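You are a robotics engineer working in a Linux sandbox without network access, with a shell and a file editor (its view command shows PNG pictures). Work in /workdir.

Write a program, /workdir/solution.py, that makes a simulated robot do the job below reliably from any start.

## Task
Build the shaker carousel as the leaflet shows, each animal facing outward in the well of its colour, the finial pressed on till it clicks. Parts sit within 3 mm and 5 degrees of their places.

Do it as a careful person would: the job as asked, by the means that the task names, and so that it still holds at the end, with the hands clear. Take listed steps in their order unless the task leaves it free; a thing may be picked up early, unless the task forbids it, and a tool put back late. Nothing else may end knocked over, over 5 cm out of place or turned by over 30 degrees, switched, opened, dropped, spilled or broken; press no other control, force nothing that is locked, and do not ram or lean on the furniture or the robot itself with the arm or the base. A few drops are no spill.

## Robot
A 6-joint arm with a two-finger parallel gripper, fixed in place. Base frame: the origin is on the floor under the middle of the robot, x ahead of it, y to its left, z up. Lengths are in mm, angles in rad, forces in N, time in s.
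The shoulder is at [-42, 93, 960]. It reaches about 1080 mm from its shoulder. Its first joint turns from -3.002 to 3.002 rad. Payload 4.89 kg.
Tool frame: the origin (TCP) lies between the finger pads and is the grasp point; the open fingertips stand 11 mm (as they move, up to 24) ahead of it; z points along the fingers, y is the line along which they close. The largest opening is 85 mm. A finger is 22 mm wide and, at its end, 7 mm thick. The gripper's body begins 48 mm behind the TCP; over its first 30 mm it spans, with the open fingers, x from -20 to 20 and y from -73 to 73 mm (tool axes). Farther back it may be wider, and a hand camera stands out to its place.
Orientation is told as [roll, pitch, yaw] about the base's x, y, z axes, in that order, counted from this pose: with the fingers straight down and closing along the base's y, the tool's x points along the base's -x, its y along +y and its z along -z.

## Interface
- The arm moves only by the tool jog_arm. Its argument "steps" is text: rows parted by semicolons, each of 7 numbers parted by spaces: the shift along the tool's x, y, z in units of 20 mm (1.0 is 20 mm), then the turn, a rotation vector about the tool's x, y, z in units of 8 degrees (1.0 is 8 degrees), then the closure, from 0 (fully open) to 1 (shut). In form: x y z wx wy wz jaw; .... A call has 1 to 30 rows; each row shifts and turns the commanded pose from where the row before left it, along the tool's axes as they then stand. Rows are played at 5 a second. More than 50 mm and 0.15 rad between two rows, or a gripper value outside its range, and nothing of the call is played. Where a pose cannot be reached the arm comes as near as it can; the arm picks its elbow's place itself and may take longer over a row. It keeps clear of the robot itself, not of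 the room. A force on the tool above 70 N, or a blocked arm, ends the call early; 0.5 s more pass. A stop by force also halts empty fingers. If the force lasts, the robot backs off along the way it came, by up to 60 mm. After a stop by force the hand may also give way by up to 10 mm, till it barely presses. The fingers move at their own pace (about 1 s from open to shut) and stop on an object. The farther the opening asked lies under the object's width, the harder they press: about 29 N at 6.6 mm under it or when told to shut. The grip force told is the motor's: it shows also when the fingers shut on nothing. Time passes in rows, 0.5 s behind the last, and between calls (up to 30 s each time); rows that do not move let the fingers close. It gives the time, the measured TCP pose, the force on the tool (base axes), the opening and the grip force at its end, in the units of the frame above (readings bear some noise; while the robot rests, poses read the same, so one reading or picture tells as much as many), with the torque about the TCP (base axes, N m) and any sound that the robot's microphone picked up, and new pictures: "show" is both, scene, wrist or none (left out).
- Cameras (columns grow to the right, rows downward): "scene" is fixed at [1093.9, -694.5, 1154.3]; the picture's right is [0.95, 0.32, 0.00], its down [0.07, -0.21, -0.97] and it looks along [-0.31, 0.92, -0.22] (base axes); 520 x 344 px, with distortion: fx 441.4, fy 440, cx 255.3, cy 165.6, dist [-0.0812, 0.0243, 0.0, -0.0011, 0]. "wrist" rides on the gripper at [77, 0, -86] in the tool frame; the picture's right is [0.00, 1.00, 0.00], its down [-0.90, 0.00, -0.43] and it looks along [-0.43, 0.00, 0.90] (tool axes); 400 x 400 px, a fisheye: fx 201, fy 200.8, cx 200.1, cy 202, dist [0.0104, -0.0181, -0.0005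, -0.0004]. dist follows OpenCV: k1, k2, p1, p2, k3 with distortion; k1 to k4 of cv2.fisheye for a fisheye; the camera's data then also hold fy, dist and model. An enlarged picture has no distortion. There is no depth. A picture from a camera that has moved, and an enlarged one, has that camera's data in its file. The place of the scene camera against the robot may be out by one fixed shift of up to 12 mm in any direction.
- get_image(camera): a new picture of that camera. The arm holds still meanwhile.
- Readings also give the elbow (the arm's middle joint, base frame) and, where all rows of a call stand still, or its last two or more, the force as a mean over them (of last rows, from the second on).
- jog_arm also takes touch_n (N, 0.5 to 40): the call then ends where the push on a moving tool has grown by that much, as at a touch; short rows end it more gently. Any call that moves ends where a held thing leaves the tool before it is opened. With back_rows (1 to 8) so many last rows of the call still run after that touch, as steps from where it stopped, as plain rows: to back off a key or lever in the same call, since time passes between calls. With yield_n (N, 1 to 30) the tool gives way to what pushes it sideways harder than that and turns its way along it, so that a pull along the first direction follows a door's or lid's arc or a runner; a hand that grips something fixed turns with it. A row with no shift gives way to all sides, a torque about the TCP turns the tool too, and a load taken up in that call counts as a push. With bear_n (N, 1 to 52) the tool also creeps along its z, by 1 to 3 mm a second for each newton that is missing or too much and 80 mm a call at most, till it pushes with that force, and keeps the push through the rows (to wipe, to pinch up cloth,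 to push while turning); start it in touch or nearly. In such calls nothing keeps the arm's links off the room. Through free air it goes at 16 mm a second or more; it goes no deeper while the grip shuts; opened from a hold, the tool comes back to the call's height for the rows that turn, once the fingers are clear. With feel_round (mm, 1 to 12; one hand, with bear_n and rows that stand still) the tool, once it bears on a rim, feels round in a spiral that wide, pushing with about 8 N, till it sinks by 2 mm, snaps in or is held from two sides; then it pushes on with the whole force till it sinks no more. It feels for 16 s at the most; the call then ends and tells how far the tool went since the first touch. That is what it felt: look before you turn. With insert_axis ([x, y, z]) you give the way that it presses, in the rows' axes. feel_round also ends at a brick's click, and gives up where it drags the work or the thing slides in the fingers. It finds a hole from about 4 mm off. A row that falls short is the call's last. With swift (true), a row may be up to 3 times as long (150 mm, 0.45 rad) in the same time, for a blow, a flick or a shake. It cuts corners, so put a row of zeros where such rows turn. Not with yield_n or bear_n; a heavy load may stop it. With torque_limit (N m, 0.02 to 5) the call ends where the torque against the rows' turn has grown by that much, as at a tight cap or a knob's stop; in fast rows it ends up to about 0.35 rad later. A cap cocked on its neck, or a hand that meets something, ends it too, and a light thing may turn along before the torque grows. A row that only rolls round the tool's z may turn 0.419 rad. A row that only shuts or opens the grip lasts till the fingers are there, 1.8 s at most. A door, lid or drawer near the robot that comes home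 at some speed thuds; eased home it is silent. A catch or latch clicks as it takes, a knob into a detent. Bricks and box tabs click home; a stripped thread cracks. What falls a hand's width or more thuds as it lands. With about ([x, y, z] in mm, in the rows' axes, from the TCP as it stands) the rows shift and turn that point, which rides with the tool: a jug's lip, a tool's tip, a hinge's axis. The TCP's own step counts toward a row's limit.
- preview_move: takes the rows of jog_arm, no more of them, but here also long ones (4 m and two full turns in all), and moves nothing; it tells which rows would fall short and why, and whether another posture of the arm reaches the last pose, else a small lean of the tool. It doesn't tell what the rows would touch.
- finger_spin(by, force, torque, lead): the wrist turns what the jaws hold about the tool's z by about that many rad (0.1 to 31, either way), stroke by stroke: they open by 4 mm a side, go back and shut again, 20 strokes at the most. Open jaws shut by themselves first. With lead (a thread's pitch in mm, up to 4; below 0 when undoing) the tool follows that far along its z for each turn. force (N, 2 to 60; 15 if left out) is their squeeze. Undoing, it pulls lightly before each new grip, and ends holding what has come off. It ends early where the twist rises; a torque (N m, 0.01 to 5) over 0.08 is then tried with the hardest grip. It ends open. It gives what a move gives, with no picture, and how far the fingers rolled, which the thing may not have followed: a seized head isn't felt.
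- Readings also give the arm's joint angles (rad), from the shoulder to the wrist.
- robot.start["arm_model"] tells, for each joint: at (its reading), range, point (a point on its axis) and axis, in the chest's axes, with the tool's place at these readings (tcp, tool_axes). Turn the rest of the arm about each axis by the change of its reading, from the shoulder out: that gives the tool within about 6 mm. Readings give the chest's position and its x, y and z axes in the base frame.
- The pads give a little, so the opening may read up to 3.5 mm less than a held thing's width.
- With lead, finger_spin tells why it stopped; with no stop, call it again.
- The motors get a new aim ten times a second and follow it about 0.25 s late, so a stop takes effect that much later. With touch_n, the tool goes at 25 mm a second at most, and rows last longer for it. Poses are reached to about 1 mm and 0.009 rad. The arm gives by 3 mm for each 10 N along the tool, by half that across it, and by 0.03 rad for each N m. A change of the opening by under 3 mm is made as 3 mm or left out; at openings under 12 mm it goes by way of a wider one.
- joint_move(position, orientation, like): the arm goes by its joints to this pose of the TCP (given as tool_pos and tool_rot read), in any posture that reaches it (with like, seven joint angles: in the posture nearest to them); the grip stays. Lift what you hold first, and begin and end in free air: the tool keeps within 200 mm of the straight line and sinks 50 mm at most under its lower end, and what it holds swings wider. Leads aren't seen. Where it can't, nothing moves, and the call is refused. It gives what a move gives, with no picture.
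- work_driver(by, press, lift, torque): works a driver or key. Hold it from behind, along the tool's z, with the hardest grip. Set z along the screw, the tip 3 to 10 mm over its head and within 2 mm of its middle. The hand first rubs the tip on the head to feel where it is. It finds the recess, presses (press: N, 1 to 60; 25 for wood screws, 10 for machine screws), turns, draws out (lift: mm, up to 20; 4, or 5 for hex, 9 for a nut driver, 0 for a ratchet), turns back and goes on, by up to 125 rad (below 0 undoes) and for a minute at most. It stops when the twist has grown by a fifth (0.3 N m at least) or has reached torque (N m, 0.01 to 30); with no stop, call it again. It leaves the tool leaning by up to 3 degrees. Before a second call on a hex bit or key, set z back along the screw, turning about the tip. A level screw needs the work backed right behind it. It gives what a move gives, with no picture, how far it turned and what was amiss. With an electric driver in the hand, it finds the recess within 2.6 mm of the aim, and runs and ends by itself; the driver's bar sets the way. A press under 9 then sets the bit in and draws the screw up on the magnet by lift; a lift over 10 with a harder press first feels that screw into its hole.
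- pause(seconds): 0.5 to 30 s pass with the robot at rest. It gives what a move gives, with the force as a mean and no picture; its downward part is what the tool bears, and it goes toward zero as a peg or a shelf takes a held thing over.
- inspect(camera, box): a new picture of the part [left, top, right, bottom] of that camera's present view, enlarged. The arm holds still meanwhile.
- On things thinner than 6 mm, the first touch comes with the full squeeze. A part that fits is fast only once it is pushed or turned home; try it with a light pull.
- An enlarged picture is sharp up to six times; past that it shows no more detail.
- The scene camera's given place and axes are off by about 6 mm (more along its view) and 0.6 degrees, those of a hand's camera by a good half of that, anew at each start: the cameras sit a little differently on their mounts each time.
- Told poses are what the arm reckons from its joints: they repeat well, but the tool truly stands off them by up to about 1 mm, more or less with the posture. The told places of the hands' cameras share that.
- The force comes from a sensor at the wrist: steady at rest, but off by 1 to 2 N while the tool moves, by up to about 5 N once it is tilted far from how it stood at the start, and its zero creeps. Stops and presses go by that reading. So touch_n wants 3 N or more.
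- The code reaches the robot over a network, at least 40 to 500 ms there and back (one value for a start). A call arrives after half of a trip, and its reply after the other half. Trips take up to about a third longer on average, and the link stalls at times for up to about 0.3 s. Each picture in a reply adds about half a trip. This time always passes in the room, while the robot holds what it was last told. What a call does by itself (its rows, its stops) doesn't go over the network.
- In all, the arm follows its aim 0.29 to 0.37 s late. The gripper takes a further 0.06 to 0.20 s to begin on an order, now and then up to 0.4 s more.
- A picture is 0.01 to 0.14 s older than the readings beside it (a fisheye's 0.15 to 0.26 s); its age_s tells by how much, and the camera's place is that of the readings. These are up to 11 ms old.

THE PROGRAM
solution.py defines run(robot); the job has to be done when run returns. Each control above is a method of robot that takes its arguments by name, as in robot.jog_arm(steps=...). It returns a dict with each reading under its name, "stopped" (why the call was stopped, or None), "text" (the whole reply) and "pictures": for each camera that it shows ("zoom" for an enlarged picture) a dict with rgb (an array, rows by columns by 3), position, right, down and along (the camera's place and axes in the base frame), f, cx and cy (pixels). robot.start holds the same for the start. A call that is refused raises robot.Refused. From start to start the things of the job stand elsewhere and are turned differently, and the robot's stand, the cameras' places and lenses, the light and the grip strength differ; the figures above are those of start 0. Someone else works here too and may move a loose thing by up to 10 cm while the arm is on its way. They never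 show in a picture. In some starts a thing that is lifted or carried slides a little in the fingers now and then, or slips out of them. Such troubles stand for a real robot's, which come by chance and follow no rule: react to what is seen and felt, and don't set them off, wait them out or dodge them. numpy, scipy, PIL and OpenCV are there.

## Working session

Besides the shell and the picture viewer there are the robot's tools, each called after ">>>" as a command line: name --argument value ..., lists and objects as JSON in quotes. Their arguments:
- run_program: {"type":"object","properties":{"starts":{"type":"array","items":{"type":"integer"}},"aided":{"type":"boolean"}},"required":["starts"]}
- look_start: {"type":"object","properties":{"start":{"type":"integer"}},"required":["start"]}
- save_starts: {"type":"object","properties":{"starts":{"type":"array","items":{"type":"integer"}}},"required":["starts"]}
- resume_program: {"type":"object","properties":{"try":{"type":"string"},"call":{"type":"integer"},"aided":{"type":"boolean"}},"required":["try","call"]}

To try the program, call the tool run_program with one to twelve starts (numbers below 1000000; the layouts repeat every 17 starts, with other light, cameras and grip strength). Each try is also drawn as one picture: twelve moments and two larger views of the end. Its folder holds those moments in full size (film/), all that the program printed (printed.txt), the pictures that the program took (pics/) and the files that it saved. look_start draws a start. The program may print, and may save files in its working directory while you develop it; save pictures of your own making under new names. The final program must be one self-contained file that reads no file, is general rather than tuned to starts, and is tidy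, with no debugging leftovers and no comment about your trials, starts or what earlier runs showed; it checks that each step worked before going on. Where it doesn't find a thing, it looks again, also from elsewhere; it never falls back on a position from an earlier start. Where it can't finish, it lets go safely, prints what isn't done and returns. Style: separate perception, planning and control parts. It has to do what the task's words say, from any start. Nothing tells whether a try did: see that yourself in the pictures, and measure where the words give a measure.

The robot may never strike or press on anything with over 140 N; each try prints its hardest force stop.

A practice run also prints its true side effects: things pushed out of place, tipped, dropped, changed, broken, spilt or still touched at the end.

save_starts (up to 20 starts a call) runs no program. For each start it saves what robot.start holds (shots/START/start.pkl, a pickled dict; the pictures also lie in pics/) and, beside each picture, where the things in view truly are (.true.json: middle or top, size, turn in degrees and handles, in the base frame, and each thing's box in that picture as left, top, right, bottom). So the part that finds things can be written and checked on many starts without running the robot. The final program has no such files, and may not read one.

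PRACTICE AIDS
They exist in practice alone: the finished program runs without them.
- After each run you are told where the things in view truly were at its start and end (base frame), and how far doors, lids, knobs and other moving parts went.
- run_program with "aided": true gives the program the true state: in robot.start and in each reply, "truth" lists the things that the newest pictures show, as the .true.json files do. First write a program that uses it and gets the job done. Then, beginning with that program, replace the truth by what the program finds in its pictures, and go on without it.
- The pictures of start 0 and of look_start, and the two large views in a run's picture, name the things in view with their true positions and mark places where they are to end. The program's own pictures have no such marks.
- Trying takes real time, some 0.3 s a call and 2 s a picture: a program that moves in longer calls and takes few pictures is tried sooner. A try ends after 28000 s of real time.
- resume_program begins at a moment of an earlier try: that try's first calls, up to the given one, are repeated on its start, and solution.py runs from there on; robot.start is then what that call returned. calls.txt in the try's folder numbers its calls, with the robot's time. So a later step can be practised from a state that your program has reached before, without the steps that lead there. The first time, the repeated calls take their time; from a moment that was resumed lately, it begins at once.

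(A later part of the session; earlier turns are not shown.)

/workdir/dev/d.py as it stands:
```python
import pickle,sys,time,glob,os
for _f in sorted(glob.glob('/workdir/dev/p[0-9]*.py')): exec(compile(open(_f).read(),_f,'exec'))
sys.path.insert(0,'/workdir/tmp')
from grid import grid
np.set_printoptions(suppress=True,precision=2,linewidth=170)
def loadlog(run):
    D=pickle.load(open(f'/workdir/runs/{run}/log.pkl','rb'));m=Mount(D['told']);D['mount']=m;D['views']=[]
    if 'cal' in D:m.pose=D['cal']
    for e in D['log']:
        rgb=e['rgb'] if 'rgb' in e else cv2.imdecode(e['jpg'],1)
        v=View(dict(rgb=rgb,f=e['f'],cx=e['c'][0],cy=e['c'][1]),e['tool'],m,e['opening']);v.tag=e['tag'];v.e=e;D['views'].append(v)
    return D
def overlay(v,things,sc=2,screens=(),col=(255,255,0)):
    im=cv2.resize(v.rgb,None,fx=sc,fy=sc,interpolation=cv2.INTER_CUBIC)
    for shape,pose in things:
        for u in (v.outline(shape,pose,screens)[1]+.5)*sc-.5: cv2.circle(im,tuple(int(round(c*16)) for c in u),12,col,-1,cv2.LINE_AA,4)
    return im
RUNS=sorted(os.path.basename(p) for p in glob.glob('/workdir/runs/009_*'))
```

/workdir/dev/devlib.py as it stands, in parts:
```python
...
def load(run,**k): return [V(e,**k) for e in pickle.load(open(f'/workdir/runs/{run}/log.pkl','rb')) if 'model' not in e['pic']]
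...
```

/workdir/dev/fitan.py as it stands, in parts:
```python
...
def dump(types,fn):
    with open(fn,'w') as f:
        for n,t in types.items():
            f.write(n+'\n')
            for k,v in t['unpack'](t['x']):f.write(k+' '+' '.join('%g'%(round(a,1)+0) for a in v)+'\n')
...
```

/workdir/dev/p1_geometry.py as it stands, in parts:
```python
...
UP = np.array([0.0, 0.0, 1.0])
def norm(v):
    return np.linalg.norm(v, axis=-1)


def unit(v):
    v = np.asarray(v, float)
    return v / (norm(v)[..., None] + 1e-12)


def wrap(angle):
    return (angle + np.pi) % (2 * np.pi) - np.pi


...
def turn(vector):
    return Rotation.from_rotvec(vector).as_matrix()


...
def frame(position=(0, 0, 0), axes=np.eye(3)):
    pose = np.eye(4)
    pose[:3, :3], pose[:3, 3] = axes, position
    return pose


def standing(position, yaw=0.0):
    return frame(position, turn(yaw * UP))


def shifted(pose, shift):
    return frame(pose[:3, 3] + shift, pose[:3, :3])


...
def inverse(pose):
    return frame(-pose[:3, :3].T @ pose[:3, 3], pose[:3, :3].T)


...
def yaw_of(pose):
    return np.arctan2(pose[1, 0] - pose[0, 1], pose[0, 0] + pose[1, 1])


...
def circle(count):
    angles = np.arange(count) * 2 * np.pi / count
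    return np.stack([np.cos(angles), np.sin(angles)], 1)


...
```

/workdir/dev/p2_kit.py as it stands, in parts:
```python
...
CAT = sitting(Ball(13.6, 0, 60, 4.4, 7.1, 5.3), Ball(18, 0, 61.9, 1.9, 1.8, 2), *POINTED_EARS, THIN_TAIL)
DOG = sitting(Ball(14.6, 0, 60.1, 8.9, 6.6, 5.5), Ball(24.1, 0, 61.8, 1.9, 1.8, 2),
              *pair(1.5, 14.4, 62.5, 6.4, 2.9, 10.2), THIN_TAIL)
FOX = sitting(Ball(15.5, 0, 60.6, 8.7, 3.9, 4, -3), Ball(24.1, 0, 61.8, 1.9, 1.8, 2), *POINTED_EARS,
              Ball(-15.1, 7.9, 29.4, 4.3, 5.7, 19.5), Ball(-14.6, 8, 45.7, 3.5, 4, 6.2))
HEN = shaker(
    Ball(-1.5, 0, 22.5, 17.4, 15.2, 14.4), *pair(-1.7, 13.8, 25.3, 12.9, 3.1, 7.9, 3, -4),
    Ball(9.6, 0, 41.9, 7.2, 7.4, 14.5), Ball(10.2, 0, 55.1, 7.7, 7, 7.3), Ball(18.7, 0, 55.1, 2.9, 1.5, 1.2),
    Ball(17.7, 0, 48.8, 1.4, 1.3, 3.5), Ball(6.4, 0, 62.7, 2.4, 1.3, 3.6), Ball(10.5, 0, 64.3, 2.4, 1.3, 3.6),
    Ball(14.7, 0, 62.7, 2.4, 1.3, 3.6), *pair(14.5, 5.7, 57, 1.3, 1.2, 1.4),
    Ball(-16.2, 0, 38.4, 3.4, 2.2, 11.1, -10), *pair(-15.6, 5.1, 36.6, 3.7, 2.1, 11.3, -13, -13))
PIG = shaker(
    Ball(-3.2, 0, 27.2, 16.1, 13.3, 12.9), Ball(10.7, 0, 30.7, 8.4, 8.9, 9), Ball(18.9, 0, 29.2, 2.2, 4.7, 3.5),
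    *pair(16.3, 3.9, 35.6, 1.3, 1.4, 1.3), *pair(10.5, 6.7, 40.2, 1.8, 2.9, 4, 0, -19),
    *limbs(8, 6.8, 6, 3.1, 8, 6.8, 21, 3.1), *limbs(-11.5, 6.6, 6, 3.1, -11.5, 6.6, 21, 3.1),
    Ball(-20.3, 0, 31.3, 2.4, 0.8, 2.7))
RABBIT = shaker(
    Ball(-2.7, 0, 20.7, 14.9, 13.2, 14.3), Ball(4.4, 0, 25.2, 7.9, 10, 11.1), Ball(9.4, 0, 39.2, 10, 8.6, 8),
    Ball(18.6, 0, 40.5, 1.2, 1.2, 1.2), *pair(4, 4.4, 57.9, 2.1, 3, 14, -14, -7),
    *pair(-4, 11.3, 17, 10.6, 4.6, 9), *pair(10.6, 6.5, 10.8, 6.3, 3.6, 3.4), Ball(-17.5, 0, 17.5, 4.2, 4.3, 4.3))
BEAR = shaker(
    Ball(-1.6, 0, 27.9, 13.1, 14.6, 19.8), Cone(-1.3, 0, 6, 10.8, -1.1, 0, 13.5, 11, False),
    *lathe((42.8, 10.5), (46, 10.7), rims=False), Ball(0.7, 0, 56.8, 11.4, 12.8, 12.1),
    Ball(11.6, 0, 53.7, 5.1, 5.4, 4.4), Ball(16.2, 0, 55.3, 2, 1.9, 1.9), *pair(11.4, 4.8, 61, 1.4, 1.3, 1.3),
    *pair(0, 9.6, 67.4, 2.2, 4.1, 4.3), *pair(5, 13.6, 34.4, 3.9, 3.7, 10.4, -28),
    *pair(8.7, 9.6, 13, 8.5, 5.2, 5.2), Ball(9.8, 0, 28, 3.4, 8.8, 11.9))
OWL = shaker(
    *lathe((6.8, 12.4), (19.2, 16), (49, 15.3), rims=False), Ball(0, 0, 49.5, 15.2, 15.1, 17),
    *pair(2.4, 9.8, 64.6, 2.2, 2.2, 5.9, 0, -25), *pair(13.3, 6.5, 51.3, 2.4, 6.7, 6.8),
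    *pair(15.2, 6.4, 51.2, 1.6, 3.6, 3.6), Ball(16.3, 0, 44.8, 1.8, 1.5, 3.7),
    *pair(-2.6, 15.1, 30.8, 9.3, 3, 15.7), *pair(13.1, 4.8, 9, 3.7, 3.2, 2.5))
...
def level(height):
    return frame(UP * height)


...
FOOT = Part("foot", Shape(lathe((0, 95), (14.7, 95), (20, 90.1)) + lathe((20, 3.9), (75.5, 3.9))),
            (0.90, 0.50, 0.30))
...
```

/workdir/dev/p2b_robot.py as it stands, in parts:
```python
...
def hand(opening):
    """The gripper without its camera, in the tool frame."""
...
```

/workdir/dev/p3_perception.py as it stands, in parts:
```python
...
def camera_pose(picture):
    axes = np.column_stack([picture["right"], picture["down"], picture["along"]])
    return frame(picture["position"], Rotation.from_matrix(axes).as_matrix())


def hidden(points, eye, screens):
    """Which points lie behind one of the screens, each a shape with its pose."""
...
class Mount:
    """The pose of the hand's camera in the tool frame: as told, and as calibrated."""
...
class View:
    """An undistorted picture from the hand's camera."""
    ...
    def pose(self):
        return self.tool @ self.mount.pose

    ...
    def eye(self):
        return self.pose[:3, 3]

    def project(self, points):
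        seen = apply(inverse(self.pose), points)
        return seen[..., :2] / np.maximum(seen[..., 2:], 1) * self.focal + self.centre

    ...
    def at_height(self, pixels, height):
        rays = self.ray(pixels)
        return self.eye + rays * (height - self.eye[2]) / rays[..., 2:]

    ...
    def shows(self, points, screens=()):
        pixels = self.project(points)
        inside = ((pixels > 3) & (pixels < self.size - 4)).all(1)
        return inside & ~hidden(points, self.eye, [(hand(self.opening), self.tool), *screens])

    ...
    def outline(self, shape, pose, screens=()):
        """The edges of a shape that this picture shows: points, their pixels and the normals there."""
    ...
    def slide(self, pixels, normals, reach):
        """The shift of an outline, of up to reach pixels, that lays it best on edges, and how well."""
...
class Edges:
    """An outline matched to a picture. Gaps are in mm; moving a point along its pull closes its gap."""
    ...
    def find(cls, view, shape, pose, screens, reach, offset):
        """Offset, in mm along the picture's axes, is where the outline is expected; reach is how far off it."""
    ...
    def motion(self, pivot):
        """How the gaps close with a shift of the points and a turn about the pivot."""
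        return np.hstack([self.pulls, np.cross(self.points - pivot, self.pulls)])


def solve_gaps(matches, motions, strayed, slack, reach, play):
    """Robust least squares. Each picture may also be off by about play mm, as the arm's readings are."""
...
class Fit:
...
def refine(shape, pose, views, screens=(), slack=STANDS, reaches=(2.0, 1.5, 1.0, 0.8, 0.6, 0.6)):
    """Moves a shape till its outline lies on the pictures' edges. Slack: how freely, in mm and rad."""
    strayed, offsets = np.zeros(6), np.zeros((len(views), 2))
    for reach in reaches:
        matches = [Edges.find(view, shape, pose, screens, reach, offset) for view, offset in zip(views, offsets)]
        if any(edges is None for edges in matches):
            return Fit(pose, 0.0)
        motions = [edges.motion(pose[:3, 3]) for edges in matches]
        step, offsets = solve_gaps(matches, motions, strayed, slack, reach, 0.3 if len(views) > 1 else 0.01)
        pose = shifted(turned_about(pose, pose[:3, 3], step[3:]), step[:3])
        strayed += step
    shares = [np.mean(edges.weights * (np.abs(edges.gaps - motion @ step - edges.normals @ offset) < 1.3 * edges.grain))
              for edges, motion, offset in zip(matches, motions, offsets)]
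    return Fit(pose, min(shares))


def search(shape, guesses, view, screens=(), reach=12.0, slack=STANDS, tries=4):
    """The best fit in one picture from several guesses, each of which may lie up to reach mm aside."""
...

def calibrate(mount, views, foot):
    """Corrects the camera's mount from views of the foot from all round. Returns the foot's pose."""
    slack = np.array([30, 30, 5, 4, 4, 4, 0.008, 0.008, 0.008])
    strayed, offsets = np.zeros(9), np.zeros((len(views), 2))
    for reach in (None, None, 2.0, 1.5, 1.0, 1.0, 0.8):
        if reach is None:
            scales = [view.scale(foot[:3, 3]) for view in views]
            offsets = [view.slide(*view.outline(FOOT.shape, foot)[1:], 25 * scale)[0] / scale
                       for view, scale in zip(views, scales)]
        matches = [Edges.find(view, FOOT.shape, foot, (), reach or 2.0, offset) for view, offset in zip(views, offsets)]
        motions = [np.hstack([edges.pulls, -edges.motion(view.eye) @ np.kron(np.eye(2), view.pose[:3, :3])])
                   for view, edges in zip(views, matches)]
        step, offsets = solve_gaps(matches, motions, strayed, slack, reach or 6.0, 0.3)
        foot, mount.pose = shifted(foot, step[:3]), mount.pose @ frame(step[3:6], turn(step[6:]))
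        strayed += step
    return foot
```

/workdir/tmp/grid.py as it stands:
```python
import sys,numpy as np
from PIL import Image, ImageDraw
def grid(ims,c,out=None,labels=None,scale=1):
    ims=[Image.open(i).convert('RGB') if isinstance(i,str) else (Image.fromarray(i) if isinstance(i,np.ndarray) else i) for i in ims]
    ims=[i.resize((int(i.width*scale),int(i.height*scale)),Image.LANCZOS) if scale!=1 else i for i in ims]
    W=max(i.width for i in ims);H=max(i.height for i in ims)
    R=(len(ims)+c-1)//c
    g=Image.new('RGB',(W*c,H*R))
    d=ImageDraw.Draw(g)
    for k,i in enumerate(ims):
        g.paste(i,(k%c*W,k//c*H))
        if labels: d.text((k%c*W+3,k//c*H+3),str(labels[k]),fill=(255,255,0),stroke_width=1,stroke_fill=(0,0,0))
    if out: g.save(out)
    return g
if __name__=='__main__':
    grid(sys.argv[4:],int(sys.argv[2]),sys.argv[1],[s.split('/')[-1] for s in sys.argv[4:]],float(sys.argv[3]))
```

```bash
cd /workdir; python3 - <<'E'
s=open('/workdir/dev/p3_perception.py').read()
a=s.index('def calibrate(')
s=s[:a]+'''def adjust_mount(mount, views, foot):
    """Fits the camera's mount and the foot's place together. Returns the foot's pose."""
    slack = np.array([30, 30, 3, 4, 4, 4, 0.008, 0.008, 0.008])
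    strayed = np.zeros(9)
    for reach in (None, None, 2.5, 2.0, 1.5, 1.0, 1.0, 0.8):
        if reach is None:
            scales = [view.scale(foot[:3, 3]) for view in views]
            offsets = [view.slide(*view.outline(FOOT.shape, foot)[1:], 25 * scale)[0] / scale
                       for view, scale in zip(views, scales)]
        matches = [Edges.find(view, FOOT.shape, foot, (), reach or 2.5, offset) for view, offset in zip(views, offsets)]
        motions = [np.hstack([edges.pulls, -edges.motion(view.eye) @ np.kron(np.eye(2), view.pose[:3, :3])])
                   for view, edges in zip(views, matches)]
        step, offsets = solve_gaps(matches, motions, strayed, slack, reach or 6.0, 0.3)
        foot, mount.pose = shifted(foot, step[:3]), mount.pose @ frame(step[3:6], turn(step[6:]))
        strayed += step
    return foot


def calibrate(mount, views, foot):
    """Corrects the camera's mount from views of the foot from all round. Returns the foot's fit."""
    results = []
    for depth in (0, -5, 5):
        mount.pose = mount.told @ level(depth)
        results.append((refine(FOOT.shape, adjust_mount(mount, views, foot), views, reaches=(0.8, 0.8)), mount.pose))
    fit, mount.pose = max(results, key=lambda result: result[0].support)
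    return fit
'''
s=s.replace("return Fit(pose, min(shares))","return Fit(pose, float(min(shares)))")
open('/workdir/dev/p3_perception.py','w').write(s)
E
cat > tmp/t.py <<'E'
exec(open('/workdir/dev/d.py').read())
out={};ims=[]
for r in RUNS:
    D=loadlog(r);V=[v for v in D['views'] if v.tag=='foot'];t=time.time()
    c=np.array(D['truth'][0]['centre'])*[1,1,0]+[0,0,740]
    f=calibrate(D['mount'],V,frame(c+[6,-5,0]));d=inverse(D['told'])@D['mount'].pose
    S=[v for v in D['views'] if v.tag=='survey']
    # table chroma
    ch=[]
    for v in S[2:7]:
        x=np.log(cv2.blur(v.rgb,(5,5)).reshape(-1,3)+4.);a=x[:,2]-x[:,0];b=x[:,1]-(x[:,0]+x[:,2])/2
        m=(a>.03)&(x[:,1]>4.5);ch.append(np.percentile(a[m],[10,50,90]).round(2).tolist())
    print(r,f.pose[:3,3]-c,d[:3,3],round(f.support,2),ch[::2],np.percentile(b[m],[5,50,95]),np.exp(np.percentile(x[m,1],[5,50,95])).round())
    out[r]=D['mount'].pose;ims.append(S[4].rgb)
pickle.dump(out,open('/workdir/tmp/mounts.pkl','wb'));grid(ims,4,'/workdir/tmp/a.png')
E
python3 tmp/t.py
```

```text
009_start102 [-0.41  0.76  0.42] [1.1  5.18 5.67] 0.85 [[0.1, 0.14, 0.17], [0.11, 0.14, 0.17], [0.11, 0.14, 0.17]] [0.   0.01 0.02] [132. 177. 202.]
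009_start103 [-0.2   0.04  0.08] [ 1.06  4.1  -5.49] 0.78 [[0.03, 0.05, 0.09], [0.03, 0.05, 0.08], [0.04, 0.06, 0.08]] [0.02 0.02 0.04] [103. 137. 156.]
009_start104 [-0.02  0.32 -0.3 ] [-2.65  0.72 -2.2 ] 0.78 [[0.09, 0.11, 0.14], [0.08, 0.1, 0.13], [0.09, 0.11, 0.12]] [0.04 0.04 0.05] [140. 183. 205.]
009_start106 [0.3  0.4  0.27] [-3.62 -0.1   1.96] 0.82 [[0.15, 0.17, 0.21], [0.15, 0.18, 0.2], [0.17, 0.19, 0.2]] [0.04 0.05 0.06] [137. 172. 189.]
009_start107 [-0.9   0.58 -0.04] [2.86 0.56 0.94] 0.7 [[0.15, 0.17, 0.21], [0.14, 0.17, 0.2], [0.16, 0.18, 0.2]] [0.01 0.02 0.02] [132. 168. 180.]
009_start108 [ 1.02 -1.19  1.13] [ 1.51 -0.47  4.81] 0.83 [[0.11, 0.13, 0.18], [0.1, 0.13, 0.17], [0.12, 0.14, 0.17]] [0.03 0.04 0.04] [118. 146. 167.]
009_start110 [-0.41 -0.14  0.46] [-0.76 -0.2  -1.84] 0.72 [[0.16, 0.18, 0.19], [0.16, 0.17, 0.19], [0.15, 0.17, 0.19]] [0.04 0.05 0.06] [138. 172. 187.]
009_start111 [ 0.68 -0.05  0.08] [-2.8  -1.49 -5.32] 0.77 [[0.13, 0.16, 0.18], [0.12, 0.15, 0.19], [0.12, 0.14, 0.18]] [0.02 0.02 0.03] [115. 151. 168.]
009_start114 [-0.63  0.34  0.22] [-2.08  0.99 -7.84] 0.69 [[0.28, 0.31, 0.34], [0.28, 0.3, 0.34], [0.29, 0.31, 0.34]] [0.03 0.04 0.05] [120. 147. 160.]
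009_start116 [-0.25  0.88 -0.28] [-2.63  4.27  1.06] 0.78 [[0.23, 0.26, 0.29], [0.22, 0.25, 0.29], [0.24, 0.26, 0.28]] [0.05 0.06 0.07] [124. 150. 164.]
009_start117 [0.5  0.69 0.87] [ 0.78  1.77 -3.5 ] 0.74 [[0.13, 0.15, 0.16], [0.12, 0.14, 0.16], [0.12, 0.14, 0.15]] [-0.    0.01  0.01] [150. 179. 198.]
009_start118 [ 0.16  0.58 -0.55] [-3.8   4.06 -1.54] 0.75 [[0.15, 0.19, 0.21], [0.14, 0.18, 0.21], [0.15, 0.17, 0.2]] [0.04 0.04 0.05] [160. 206. 222.]
```

View /workdir/tmp/a.png

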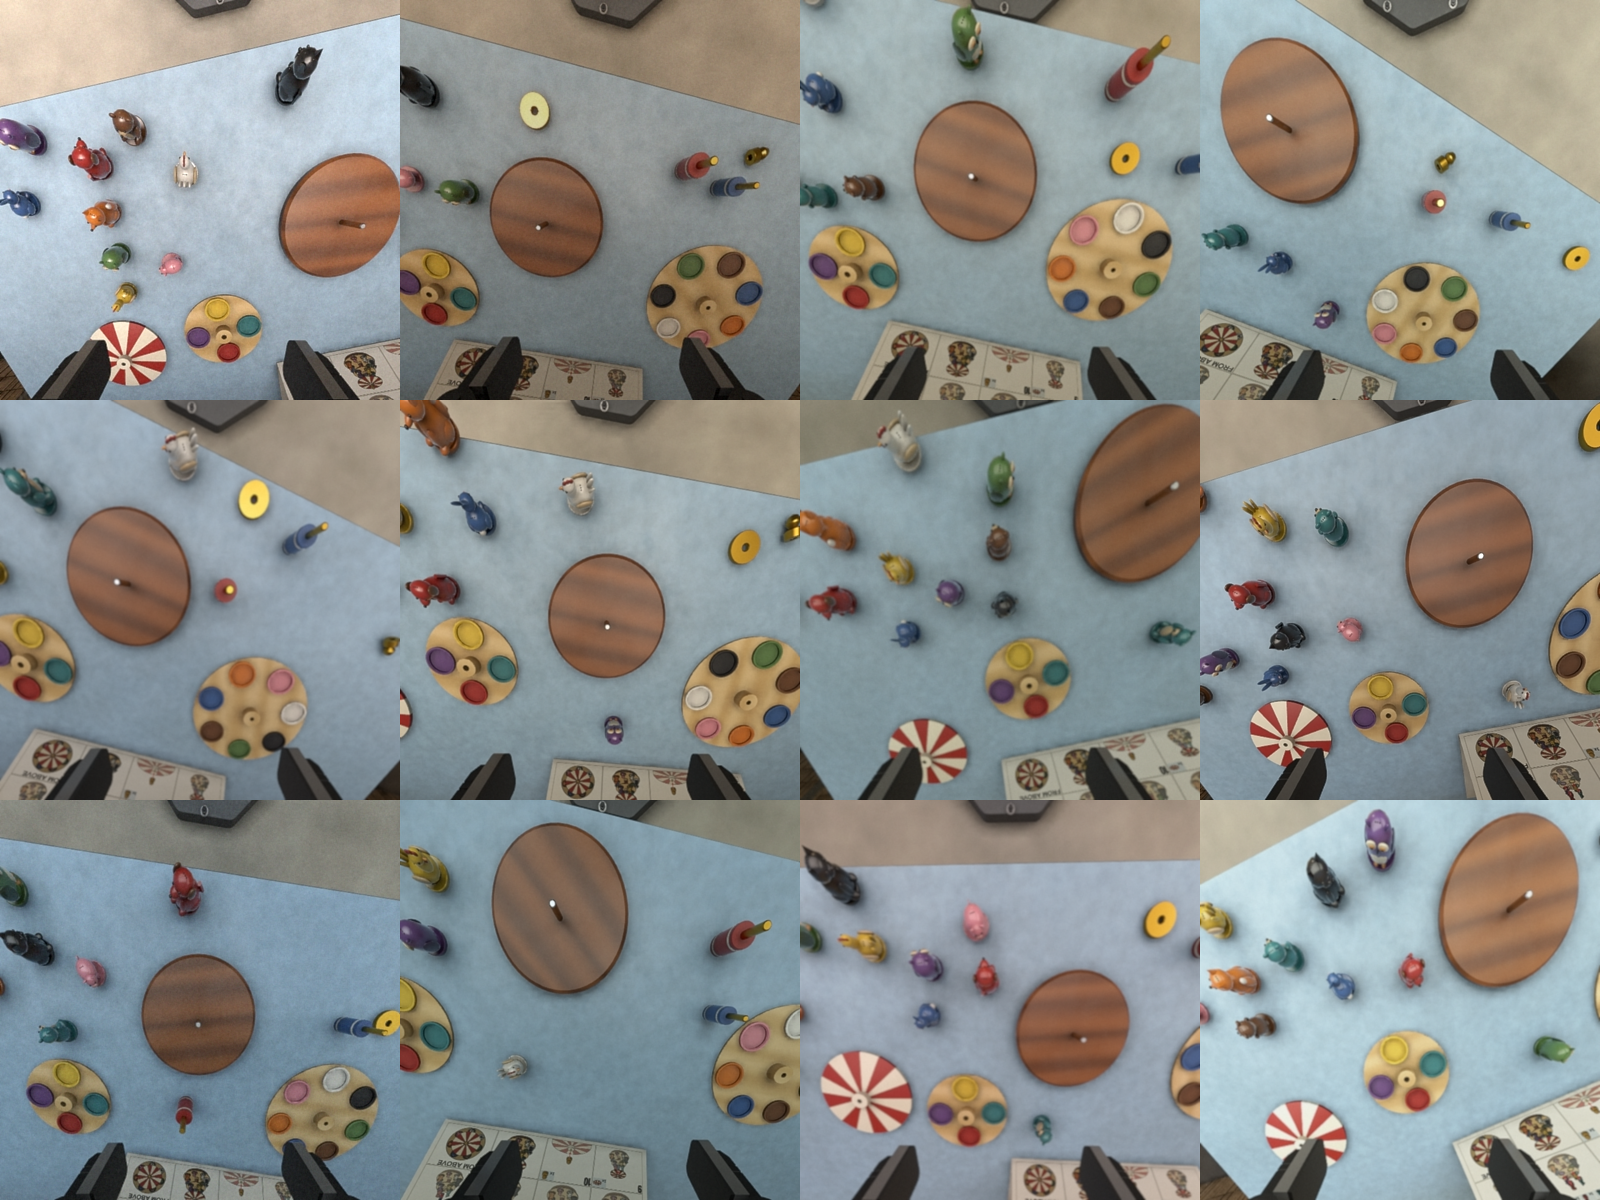

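```bash
cd /workdir; cat > dev/p3b_survey.py <<'E'


# ======================================================================================================
# Perception: a chart of the table
# ======================================================================================================

def hue(rgb):
    """Blue against red, and green against both, on a log scale: the same in light and shade."""
    red, green, blue = np.moveaxis(np.log(np.asarray(rgb, np.float32) + 4), -1, 0)
    return np.stack([blue - red, green - (red + blue) / 2], -1)


def commonest_hue(view, centre, radius):
    """The hue that most of a round patch of the table has."""
    patch = centre + np.vstack([r * circle(int(r)) for r in np.arange(20, radius, 8)]) @ np.eye(3)[:2]
    hues = hue(view.colours(patch[view.shows(patch)]))
    scaled = hues / Sight.HUE_RANGE
    best = scaled[cKDTree(scaled).query_ball_point(scaled, 0.4, return_length=True).argmax()]
    return np.median(hues[norm(scaled - best) < 1], 0)


class Sight:
    """A wide view with its pixels sorted: bare table, something else, or hidden by a known thing."""

    HUE_RANGE = np.array([0.11, 0.045])

    def __init__(self, view, table_hue, height, screens):
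        self.view = view
        rgb = cv2.GaussianBlur(view.rgb.astype(np.float32), (0, 0), 1.0)
        grey = rgb.mean(2)
        alike = norm((hue(rgb) - table_hue) / self.HUE_RANGE) < 1
        bare = alike & (grey > 0.45 * np.median(grey[alike] if alike.any() else grey))
        for _ in range(2):
            share = cv2.GaussianBlur(bare.astype(np.float32), (0, 0), 20) + 1e-3
            self.light = (cv2.GaussianBlur(rgb * bare[..., None], (0, 0), 20) + 1e-3 * rgb[bare].mean(0)
                          if bare.any() else rgb + 1) / share[..., None]
            bare = alike & (grey > 0.66 * self.light.mean(2))
        labels, _ = ndimage.label(ndimage.binary_opening(bare, np.ones((2, 2))))
        bare = (labels > 0) & (np.bincount(labels.ravel())[labels] > 120)
        coarse = np.stack(np.meshgrid(*(np.arange(1.5, size, 4) for size in view.size)), -1)
        blind = hidden(view.at_height(coarse, height).reshape(-1, 3), view.eye,
                       [(hand(view.opening), view.tool), *screens]).reshape(coarse.shape[:2])
        blind = np.kron(ndimage.binary_dilation(blind, iterations=2), np.ones((4, 4), bool))
        self.labels = np.dstack([bare & ~blind, ~bare & ~blind]).astype(np.uint8)
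        self.tints = rgb / self.light

    def at(self, points):
        """Whether bare table is seen at these points, whether something else is, and its colour."""
        pixels = np.round(self.view.project(points)).astype(int)
        inside = ((pixels >= 0) & (pixels < self.view.size)).all(-1)
        x, y = np.moveaxis(np.clip(pixels, 0, self.view.size - 1), -1, 0)
        return self.labels[y, x, 0] * inside, self.labels[y, x, 1] * inside, self.tints[y, x]


@dataclass
class Blob:
    position: np.ndarray
    radius: float
    height: float
    colour: np.ndarray


class Chart:
    """What several sights show of the table's top: its extent, and where something stands on it."""

    CELL = 2.0

    def __init__(self, sights, height):
        self.sights, self.height = sights, height
        eyes = np.array([sight.view.eye[:2] for sight in sights])
        low, high = eyes.min(0) - 480, eyes.max(0) + 480
        x, y = np.meshgrid(*(np.arange(a, b, self.CELL) for a, b in zip(low, high)))
        self.places = np.dstack([x, y, np.full_like(x, height)])
        bare, other = self.count(self.places)
        labels, _ = ndimage.label(ndimage.binary_opening(bare > 0, iterations=3))
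        top = np.argwhere(labels == np.bincount(labels.ravel())[1:].argmax() + 1)[:, ::-1].astype(np.int32)
        self.table = cv2.fillConvexPoly(np.zeros(x.shape, np.uint8), cv2.convexHull(top), 1) > 0
        self.taken = ndimage.binary_opening(self.table & (bare == 0) & (other > 0), iterations=2)
        self.bare = self.table & (bare > 0)

    def count(self, points):
        """In how many sights these points lie before bare table, and in how many before something else."""
        return np.sum([sight.at(points)[:2] for sight in self.sights], 0)

    def within(self, centre, radius):
        return norm(self.places[..., :2] - centre[:2]) < radius

    def tops(self, places, limit):
        """How high something can be at these places, given where the table shows behind it."""
        levels = np.arange(4, limit, 4)
        filled = self.count(places[:, None] + levels[:, None] * UP)[0] == 0
        return 2 + 4 * np.cumprod(filled, 1).sum(1)

    def peaks(self, mask, smallest):
        """Places and radii of circles that fill the mask, the largest first."""
        depth = ndimage.distance_transform_edt(mask) * self.CELL
        smooth, found = ndimage.gaussian_filter(depth, 1.5), []
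        while depth.max() > smallest:
            cell = np.unravel_index(smooth.argmax(), smooth.shape)
            if depth[cell] > smallest:
                found.append((self.places[cell], depth[cell]))
            spent = self.within(self.places[cell], depth[cell] + 14)
            depth[spent] = smooth[spent] = 0
        return found

    def blob(self, position, radius):
        height = self.tops(position[None], 130)[0]
        ring = 0.4 * min(radius, 20) * circle(8) @ np.eye(3)[:2]
        points = position + np.vstack([ring + UP * share * min(height, 70) for share in (0.25, 0.45, 0.65)])
        colours = np.vstack([tints[other > 0] for _, other, tints in (sight.at(points) for sight in self.sights)])
        return Blob(position, radius, height, np.median(colours, 0) if len(colours) else np.ones(3))
E
cat > tmp/t.py <<'E'
exec(open('/workdir/dev/d.py').read())
M=pickle.load(open('/workdir/tmp/mounts.pkl','rb'));ims=[];im2=[];C={}
for r in RUNS:
    D=loadlog(r);D['mount'].pose=M[r];S=[v for v in D['views'] if v.tag=='survey'];t=time.time()
    s=D['scene'];c=s['position']+s['along']*(830-s['position'][2])/s['along'][2];c[2]=740
    h=commonest_hue(S[4],c,250)
    ch=Chart([Sight(v,h,740,[]) for v in S],740);C[r]=ch
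    print(r,h,c,np.hypot(c[0]-60,c[1]).round(),ch.places[ch.table].mean(0),round(time.time()-t,1))
    im=np.dstack([ch.taken*255,ch.bare*120,ch.table*120]).astype(np.uint8);yy,xx=np.nonzero(ch.table);ims.append(im[yy.min():yy.max(),xx.min():xx.max()][::-1])
    v=ch.sights[3];im2.append((v.view.rgb*(1-.7*v.labels[...,:1])*(v.labels.sum(2)>0)[...,None]).astype(np.uint8))
grid(ims,4,'/workdir/tmp/a.png',scale=.8);grid(im2,6,'/workdir/tmp/b.png',scale=.8)
E
python3 tmp/t.py
```

```text
009_start102 [0.13 0.01] [719.2  464.81 740.  ] 807.0 [648.57 623.25 740.  ] 1.7
009_start103 [0.04 0.02] [464.19 602.22 740.  ] 725.0 [644.73 634.68 740.  ] 1.6
009_start104 [0.1  0.04] [446.63 544.58 740.  ] 668.0 [644.44 633.1  740.  ] 1.7
009_start106 [0.17 0.05] [291.92 694.67 740.  ] 732.0 [579.94 657.79 740.  ] 1.6
009_start107 [0.17 0.01] [369.77 679.17 740.  ] 746.0 [563.22 674.78 740.  ] 1.7
009_start108 [0.12 0.03] [480.38 560.76 740.  ] 701.0 [633.7  665.47 740.  ] 1.6
009_start110 [0.17 0.05] [688.17 445.34 740.  ] 770.0 [632.48 618.68 740.  ] 1.8
009_start111 [0.16 0.03] [747.63 448.25 740.  ] 821.0 [698.5  567.31 740.  ] 1.8
009_start114 [0.31 0.04] [512.64 573.82 740.  ] 731.0 [646.17 621.79 740.  ] 1.9
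009_start116 [0.25 0.05] [442.92 552.98 740.  ] 673.0 [630.8  628.81 740.  ] 1.9
009_start117 [ 0.14 -0.  ] [627.65 551.11 740.  ] 791.0 [639.44 652.63 740.  ] 2.0
009_start118 [0.18 0.04] [752.36 328.02 740.  ] 766.0 [695.84 509.89 740.  ] 1.9
```

View /workdir/tmp/a.png

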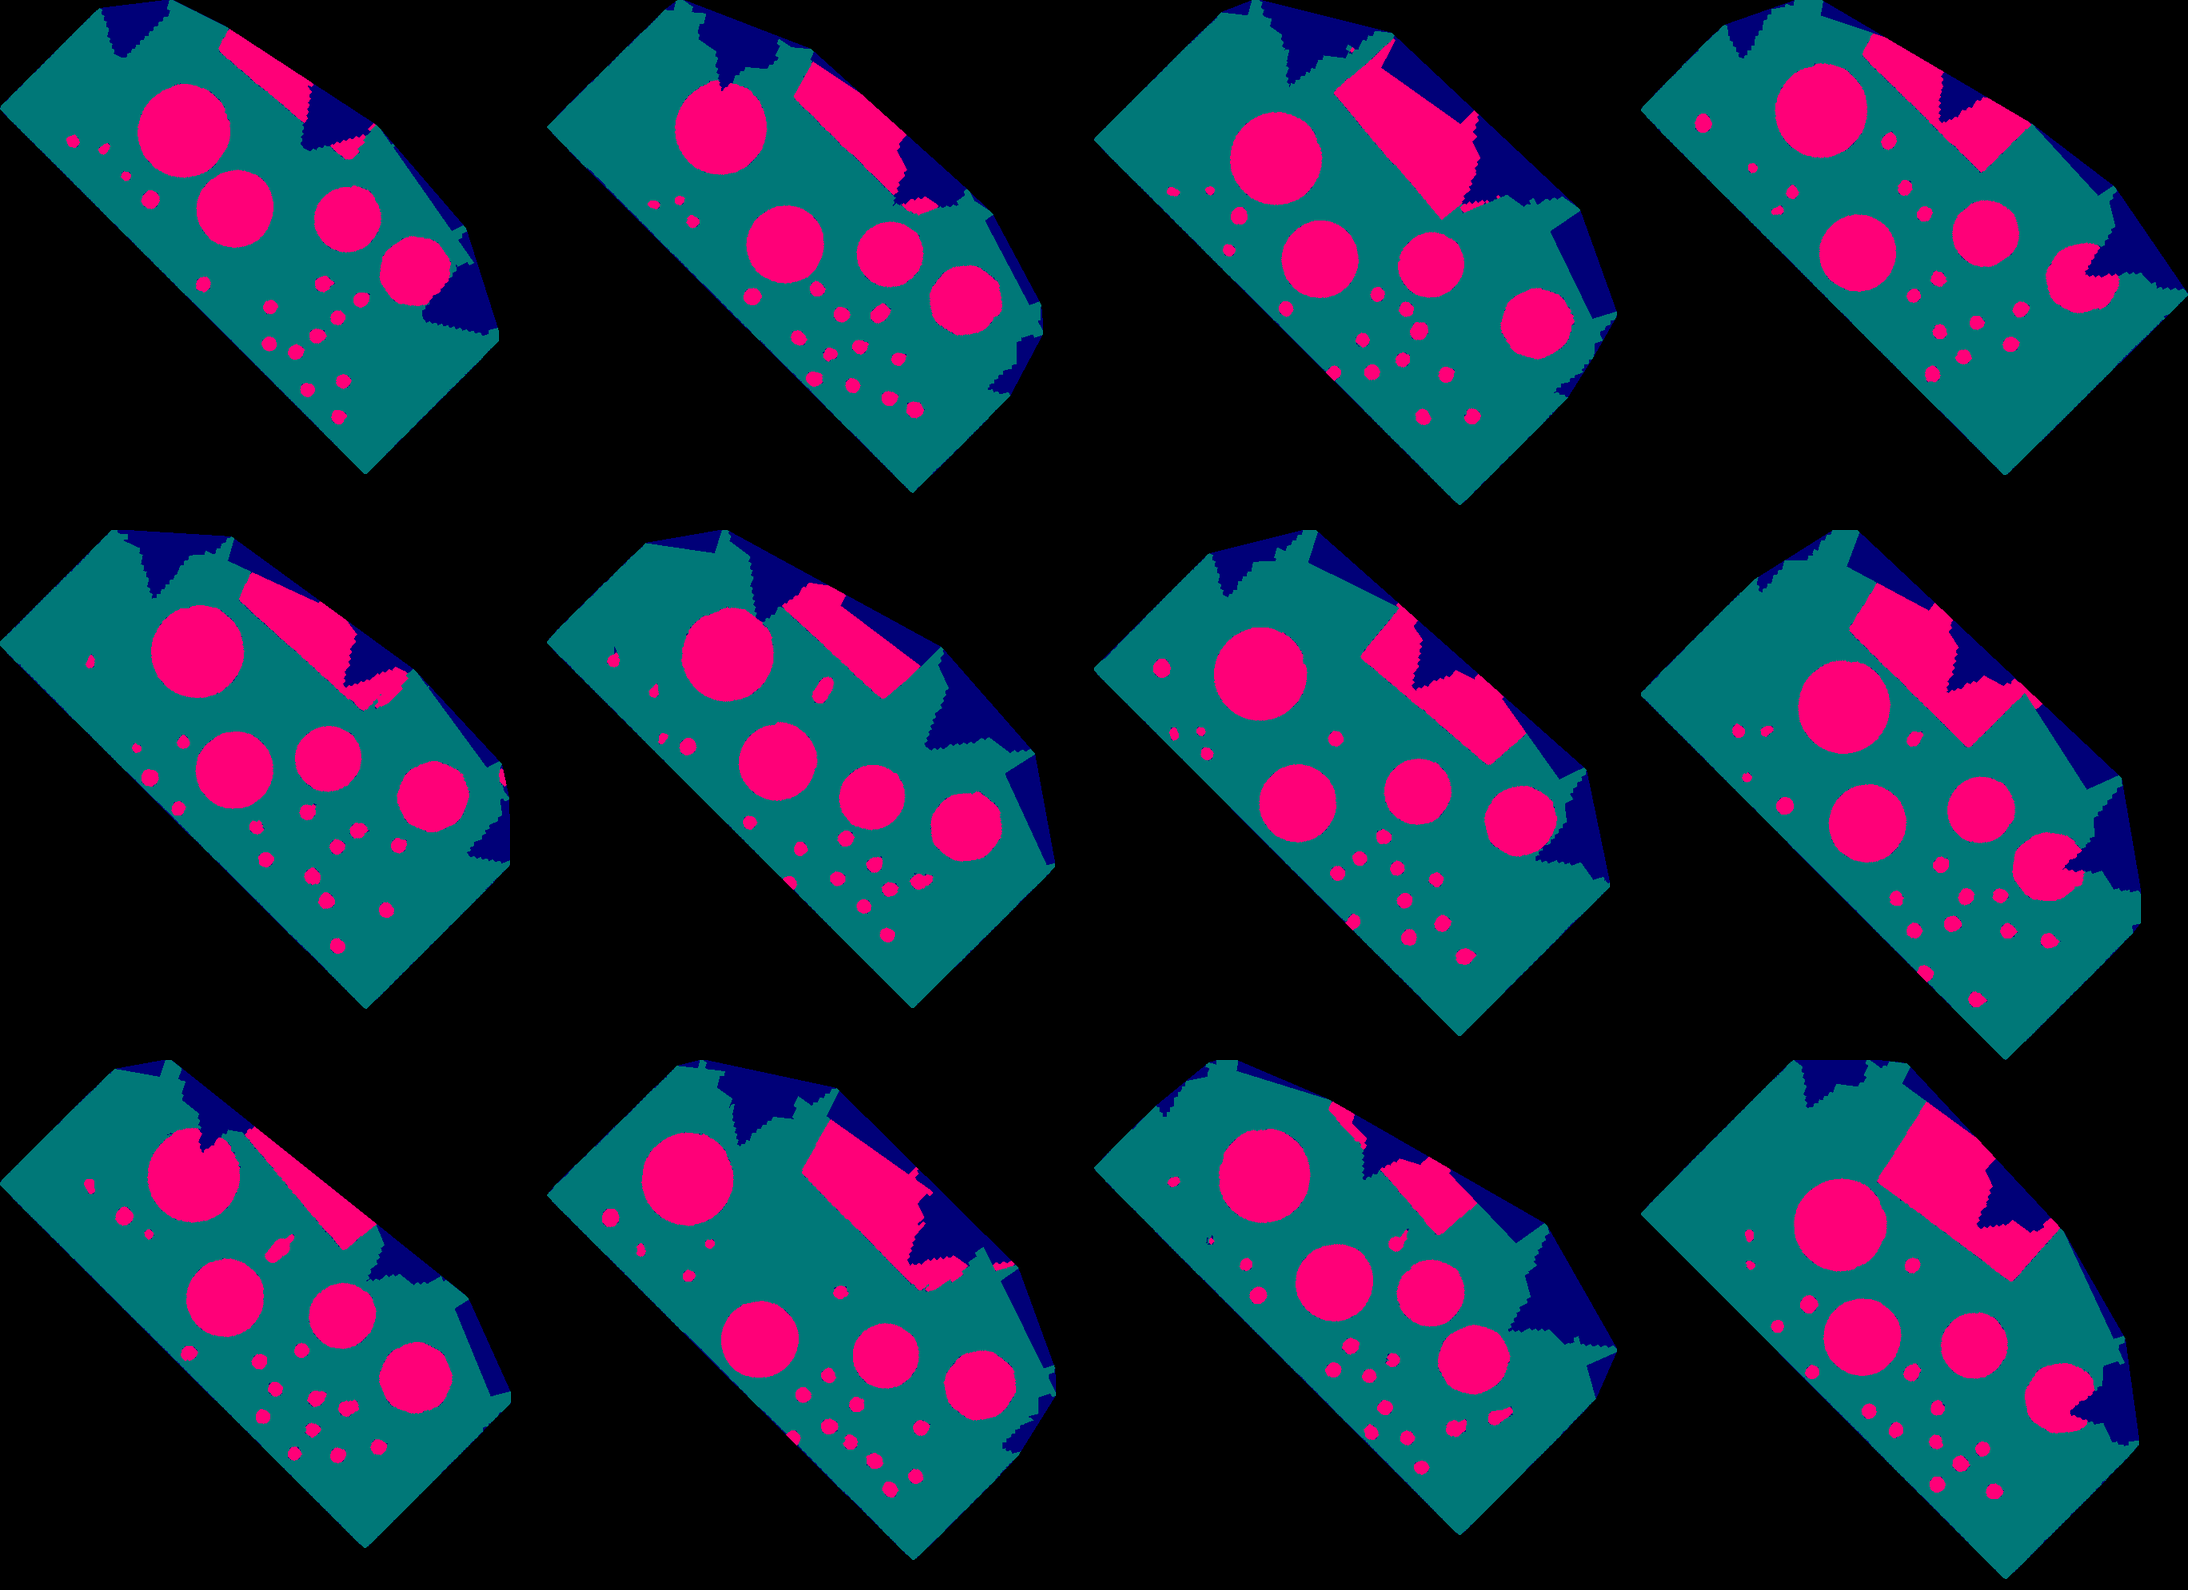

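```bash
cd /workdir; python3 - <<'E'
s=open('/workdir/dev/p3b_survey.py').read()
s=s.replace('''        alike = norm((hue(rgb) - table_hue) / self.HUE_RANGE) < 1
''','''        even = np.hypot(*np.gradient(np.log(grey + 4))) < 0.035
        alike = even & (norm((hue(rgb) - table_hue) / self.HUE_RANGE) < 1)
''')
open('/workdir/dev/p3b_survey.py','w').write(s)
E
cat > tmp/t.py <<'E'
exec(open('/workdir/dev/d.py').read())
M=pickle.load(open('/workdir/tmp/mounts.pkl','rb'));F={};ims=[]
names=['foot','bearing','large tray','white hen','pink pig','orange fox','blue rabbit','brown bear','green owl','black cat','thick column','small tray','yellow hen','purple owl','red dog','teal bear']
for r in RUNS:
    D=loadlog(r);D['mount'].pose=M[r];S=[v for v in D['views'] if v.tag=='survey'];t=time.time()
    s=D['scene'];c=s['position']+s['along']*(830-s['position'][2])/s['along'][2];c[2]=740
    h=commonest_hue(S[4],c,250)
    ch=Chart([Sight(v,h,740,[]) for v in S],740)
    lab,n=ndimage.label(ch.taken)
    T={n:np.array(t['centre'][:2]) for n,t in zip(names,D['truth'])}
    big=ndimage.binary_dilation(ndimage.binary_opening(ch.taken,iterations=20),iterations=6)
    B=[ch.blob(*p) for p in ch.peaks(ch.taken&~big,6)]+[ch.blob(*p) for p in ch.peaks(ch.taken,60)]
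    for b in B:
        n=min(T,key=lambda n:norm(T[n]-b.position[:2]));d=norm(T[n]-b.position[:2])
        if d>25:
            if np.hypot(b.position[0]-60,b.position[1])>1100 and b.radius<60: n='far'
            else: n='can?' if b.radius>60 else 'thin?' if b.colour[2]>b.colour[0] else 'fin?' if b.colour[0]>1.8*b.colour[2] else 'other'
            d=np.hypot(b.position[0]-60,b.position[1])
        F.setdefault(n,[]).append([d,b.radius,b.height,*b.colour,*hue(b.colour*150)])
    im=np.dstack([ch.taken*255,ch.bare*120,ch.table*120]).astype(np.uint8);yy,xx=np.nonzero(ch.table);ims.append(im[yy.min():yy.max(),xx.min():xx.max()][::-1])
for n,f in F.items():
    f=np.array(f);print(f'{n:13}',len(f),'d',f[:,0].max().round(),'r',f[:,1].min().round(),f[:,1].max().round(),'h',f[:,2].min(),f[:,2].max(),'rgb',np.median(f[:,3:6],0),f[:,3:6].mean(1).std().round(2),'hue',f[:,6].min().round(2),f[:,6].max().round(2),'|',f[:,7].min().round(2),f[:,7].max().round(2))
print(np.array(F['can?'])[:,:2].T)
E
python3 tmp/t.py
```

```text
far           24 d 1251.0 r 7.0 26.0 h 10.0 130.0 rgb [1.19 1.02 0.95] 0.24 hue -0.6 0.0 | -0.14 0.02
bearing       12 d 3.0 r 23.0 27.0 h 30.0 62.0 rgb [1.23 0.86 0.32] 0.17 hue -1.49 -0.93 | 0.14 0.37
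yellow hen    12 d 3.0 r 20.0 23.0 h 54.0 94.0 rgb [1.09 0.82 0.37] 0.03 hue -1.17 -0.95 | 0.19 0.29
orange fox    12 d 13.0 r 13.0 24.0 h 78.0 98.0 rgb [0.94 0.51 0.3 ] 0.06 hue -1.28 -0.92 | -0.04 0.01
green owl     12 d 3.0 r 21.0 23.0 h 74.0 98.0 rgb [0.53 0.61 0.38] 0.05 hue -0.38 -0.27 | 0.24 0.33
red dog       12 d 3.0 r 22.0 24.0 h 86.0 110.0 rgb [0.74 0.32 0.28] 0.05 hue -1.09 -0.79 | -0.42 -0.29
blue rabbit   12 d 13.0 r 14.0 24.0 h 42.0 82.0 rgb [0.44 0.51 0.66] 0.05 hue 0.28 0.42 | -0.08 -0.04
black cat     12 d 4.0 r 21.0 26.0 h 86.0 102.0 rgb [0.29 0.27 0.27] 0.03 hue -0.22 -0.05 | -0.03 0.01
teal bear     12 d 5.0 r 20.0 24.0 h 78.0 98.0 rgb [0.41 0.57 0.53] 0.04 hue -0.01 0.34 | 0.1 0.22
pink pig      12 d 4.0 r 18.0 22.0 h 46.0 70.0 rgb [1.27 0.78 0.76] 0.02 hue -0.56 -0.42 | -0.25 -0.19
purple owl    12 d 9.0 r 20.0 26.0 h 70.0 90.0 rgb [0.63 0.43 0.58] 0.04 hue -0.17 -0.03 | -0.37 -0.23
brown bear    12 d 3.0 r 21.0 25.0 h 78.0 102.0 rgb [0.57 0.4  0.32] 0.04 hue -0.62 -0.51 | -0.09 -0.04
thick column  12 d 6.0 r 16.0 20.0 h 118.0 130.0 rgb [0.81 0.38 0.32] 0.04 hue -1.03 -0.77 | -0.37 -0.25
white hen     12 d 5.0 r 16.0 20.0 h 54.0 130.0 rgb [1.16 0.98 0.86] 0.05 hue -0.32 -0.23 | -0.03 0.0
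thin?         13 d 1012.0 r 6.0 19.0 h 34.0 126.0 rgb [0.45 0.5  0.59] 0.05 hue 0.1 0.35 | -0.06 0.08
fin?          16 d 1093.0 r 10.0 22.0 h 30.0 130.0 rgb [0.79 0.58 0.31] 0.06 hue -1.25 -0.58 | -0.05 0.3
large tray    11 d 9.0 r 106.0 116.0 h 90.0 130.0 rgb [1.39 1.01 0.64] 0.03 hue -0.8 -0.66 | 0.05 0.08
foot          12 d 5.0 r 98.0 101.0 h 110.0 130.0 rgb [0.74 0.44 0.3 ] 0.03 hue -0.97 -0.77 | -0.07 -0.03
can?          29 d 1136.0 r 62.0 117.0 h 70.0 130.0 rgb [1.34 1.12 0.96] 0.17 hue -0.81 -0.26 | -0.1 0.06
small tray    12 d 4.0 r 80.0 84.0 h 66.0 130.0 rgb [1.29 0.92 0.58] 0.02 hue -0.8 -0.69 | 0.04 0.07
other         15 d 1098.0 r 6.0 20.0 h 10.0 130.0 rgb [1.15 0.94 0.78] 0.16 hue -0.51 -0.02 | -0.21 0.02
[[1062.59 1062.41 1126.13 1136.4  1101.56 1061.98 1104.9  1119.85 1091.09 1042.65 1122.65 1039.   1119.07 1060.2  1118.81 1095.59 1107.66 1009.34 1066.68  965.55
  1036.18 1099.21 1105.64 1030.6   942.59 1129.04 1080.7  1024.88 1073.28]
 [  83.55   88.57   70.71   63.25   96.02   87.86   86.02   74.89   70.23   87.48   72.8    89.11   65.05   87.66   79.2    62.23   94.85   66.     63.66   91.76
    89.44   95.71   87.66   87.13   86.53   62.48  117.46   64.4    62.23]]
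```

```bash
cd /workdir; cat >> dev/d.py <<'E'
def loadold(run,c):
    cams=pickle.load(open('/workdir/tmp/cams.pkl','rb'));x=cams[c];out=[]
    told=frame([77,0,-86],np.column_stack([[0,1,0],unit([-.9028,0,-.43]),unit([-.43,0,.9028])]))
    m=Mount(told);m.pose=told@frame(x[:3],turn(x[3:]/100))
    for e in pickle.load(open(f'/workdir/runs/{run}/log.pkl','rb')):
        if 'model' in e['pic']:continue
        v=View(e['pic'],frame(e['p'],camera_pose(e['pic'])[:3,:3]@told[:3,:3].T),m,round(e['w']));v.tag=e['tag'];v.e=e;out.append(v)
    return out
E
cat > tmp/t.py <<'E'
exec(open('/workdir/dev/d.py').read())
SH=dict(hen=HEN,pig=PIG,fox=FOX,cat=CAT,dog=DOG,rabbit=RABBIT,bear=BEAR,owl=OWL);rng=np.random.default_rng(0);R={};t=time.time()
for run,c in(('006_start7',7),('006_start11',11)):
  for v in loadold(run,c):
    if 'shaker' not in v.tag:continue
    n=v.tag.split()[0];T=min([t for t in v.e['truth'] if t['name']==v.tag],key=lambda t:norm(v.project(np.array(t['centre']))-200))
    P=np.array([*T['centre'][:2],740]);yaw=np.radians(T['yaw']-90);p=P+[*rng.uniform(-6,6,2),0]
    G=[standing(p,a) for a in np.arange(24)*np.pi/12]
    f=search(SH[n],G,v)
    w=search(SH[n],[g for g in G if abs(wrap(yaw_of(g)-yaw))>.7],v)
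    o=search(SH['dog' if n=='owl' else 'owl'],G,v)
    R.setdefault(n,[]).append([np.degrees(wrap(yaw_of(f.pose)-yaw)),norm(f.pose[:3,3]-P),f.support,w.support,o.support,np.degrees(np.arctan2(norm((v.eye-P)[:2]),v.eye[2]-775))])
for n,r in R.items():
    r=np.array(r);print(n,len(r),'yaw',r[:,0].round(1),'\n   d',r[:,1].max().round(1),'sup',r[:,2].min().round(2),r[:,2].mean().round(2),'wrongyaw',r[:,3].max().round(2),'gap',(r[:,2]-r[:,3]).min().round(2),'other',r[:,4].max().round(2))
print(time.time()-t)
E
python3 tmp/t.py
```

```text
dog 14 yaw [-0.1  0.5  1.5  0.5  0.2  0.4  0.4  0.5  0.4  0.7  0.3 -0.8  0.2  0.1] 
   d 1.0 sup 0.57 0.72 wrongyaw 0.54 gap 0.23 other 0.53
rabbit 6 yaw [1.  0.6 0.2 0.5 1.5 0.9] 
   d 0.7 sup 0.38 0.66 wrongyaw 0.46 gap 0.11 other 0.45
cat 12 yaw [-0.1 -0.1 -0.5  3.6  0.2 -0.   1.5 -1.5 -2.8  1.   0.1  0.2] 
   d 1.3 sup 0.48 0.7 wrongyaw 0.6 gap 0.12 other 0.49
owl 15 yaw [ 0.4 -0.5  0.3 -0.4 -0.2  0.  -0.5 -0.1  0.1 -0.1 -1.9  0.4  0.3  0.8 -1. ] 
   d 1.7 sup 0.46 0.74 wrongyaw 0.65 gap 0.1 other 0.4
hen 14 yaw [ 0.   0.1  0.3  0.3 -0.2 -1.5 -1.5  0.3  0.3  0.2  0.2  2.6  0.3  0.4] 
   d 1.1 sup 0.66 0.74 wrongyaw 0.48 gap 0.27 other 0.51
bear 12 yaw [-0.6 -0.5 -1.3 -0.5 -0.7 -0.7  0.1 -0.3  0.9  0.1  0.4  0.3] 
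   d 1.4 sup 0.69 0.8 wrongyaw 0.55 gap 0.23 other 0.52
fox 14 yaw [-0.2  0.1  0.3 -0.4 -0.1 -0.1 -0.1 -0.1  0.4  0.5  0.2  1.   0.1  0.3] 
   d 1.3 sup 0.6 0.74 wrongyaw 0.54 gap 0.18 other 0.51
pig 6 yaw [-0.8  0.5  1.1 -0.1 -0.8 -2.7] 
   d 1.6 sup 0.57 0.64 wrongyaw 0.54 gap 0.14 other 0.48
73.72645950317383
```

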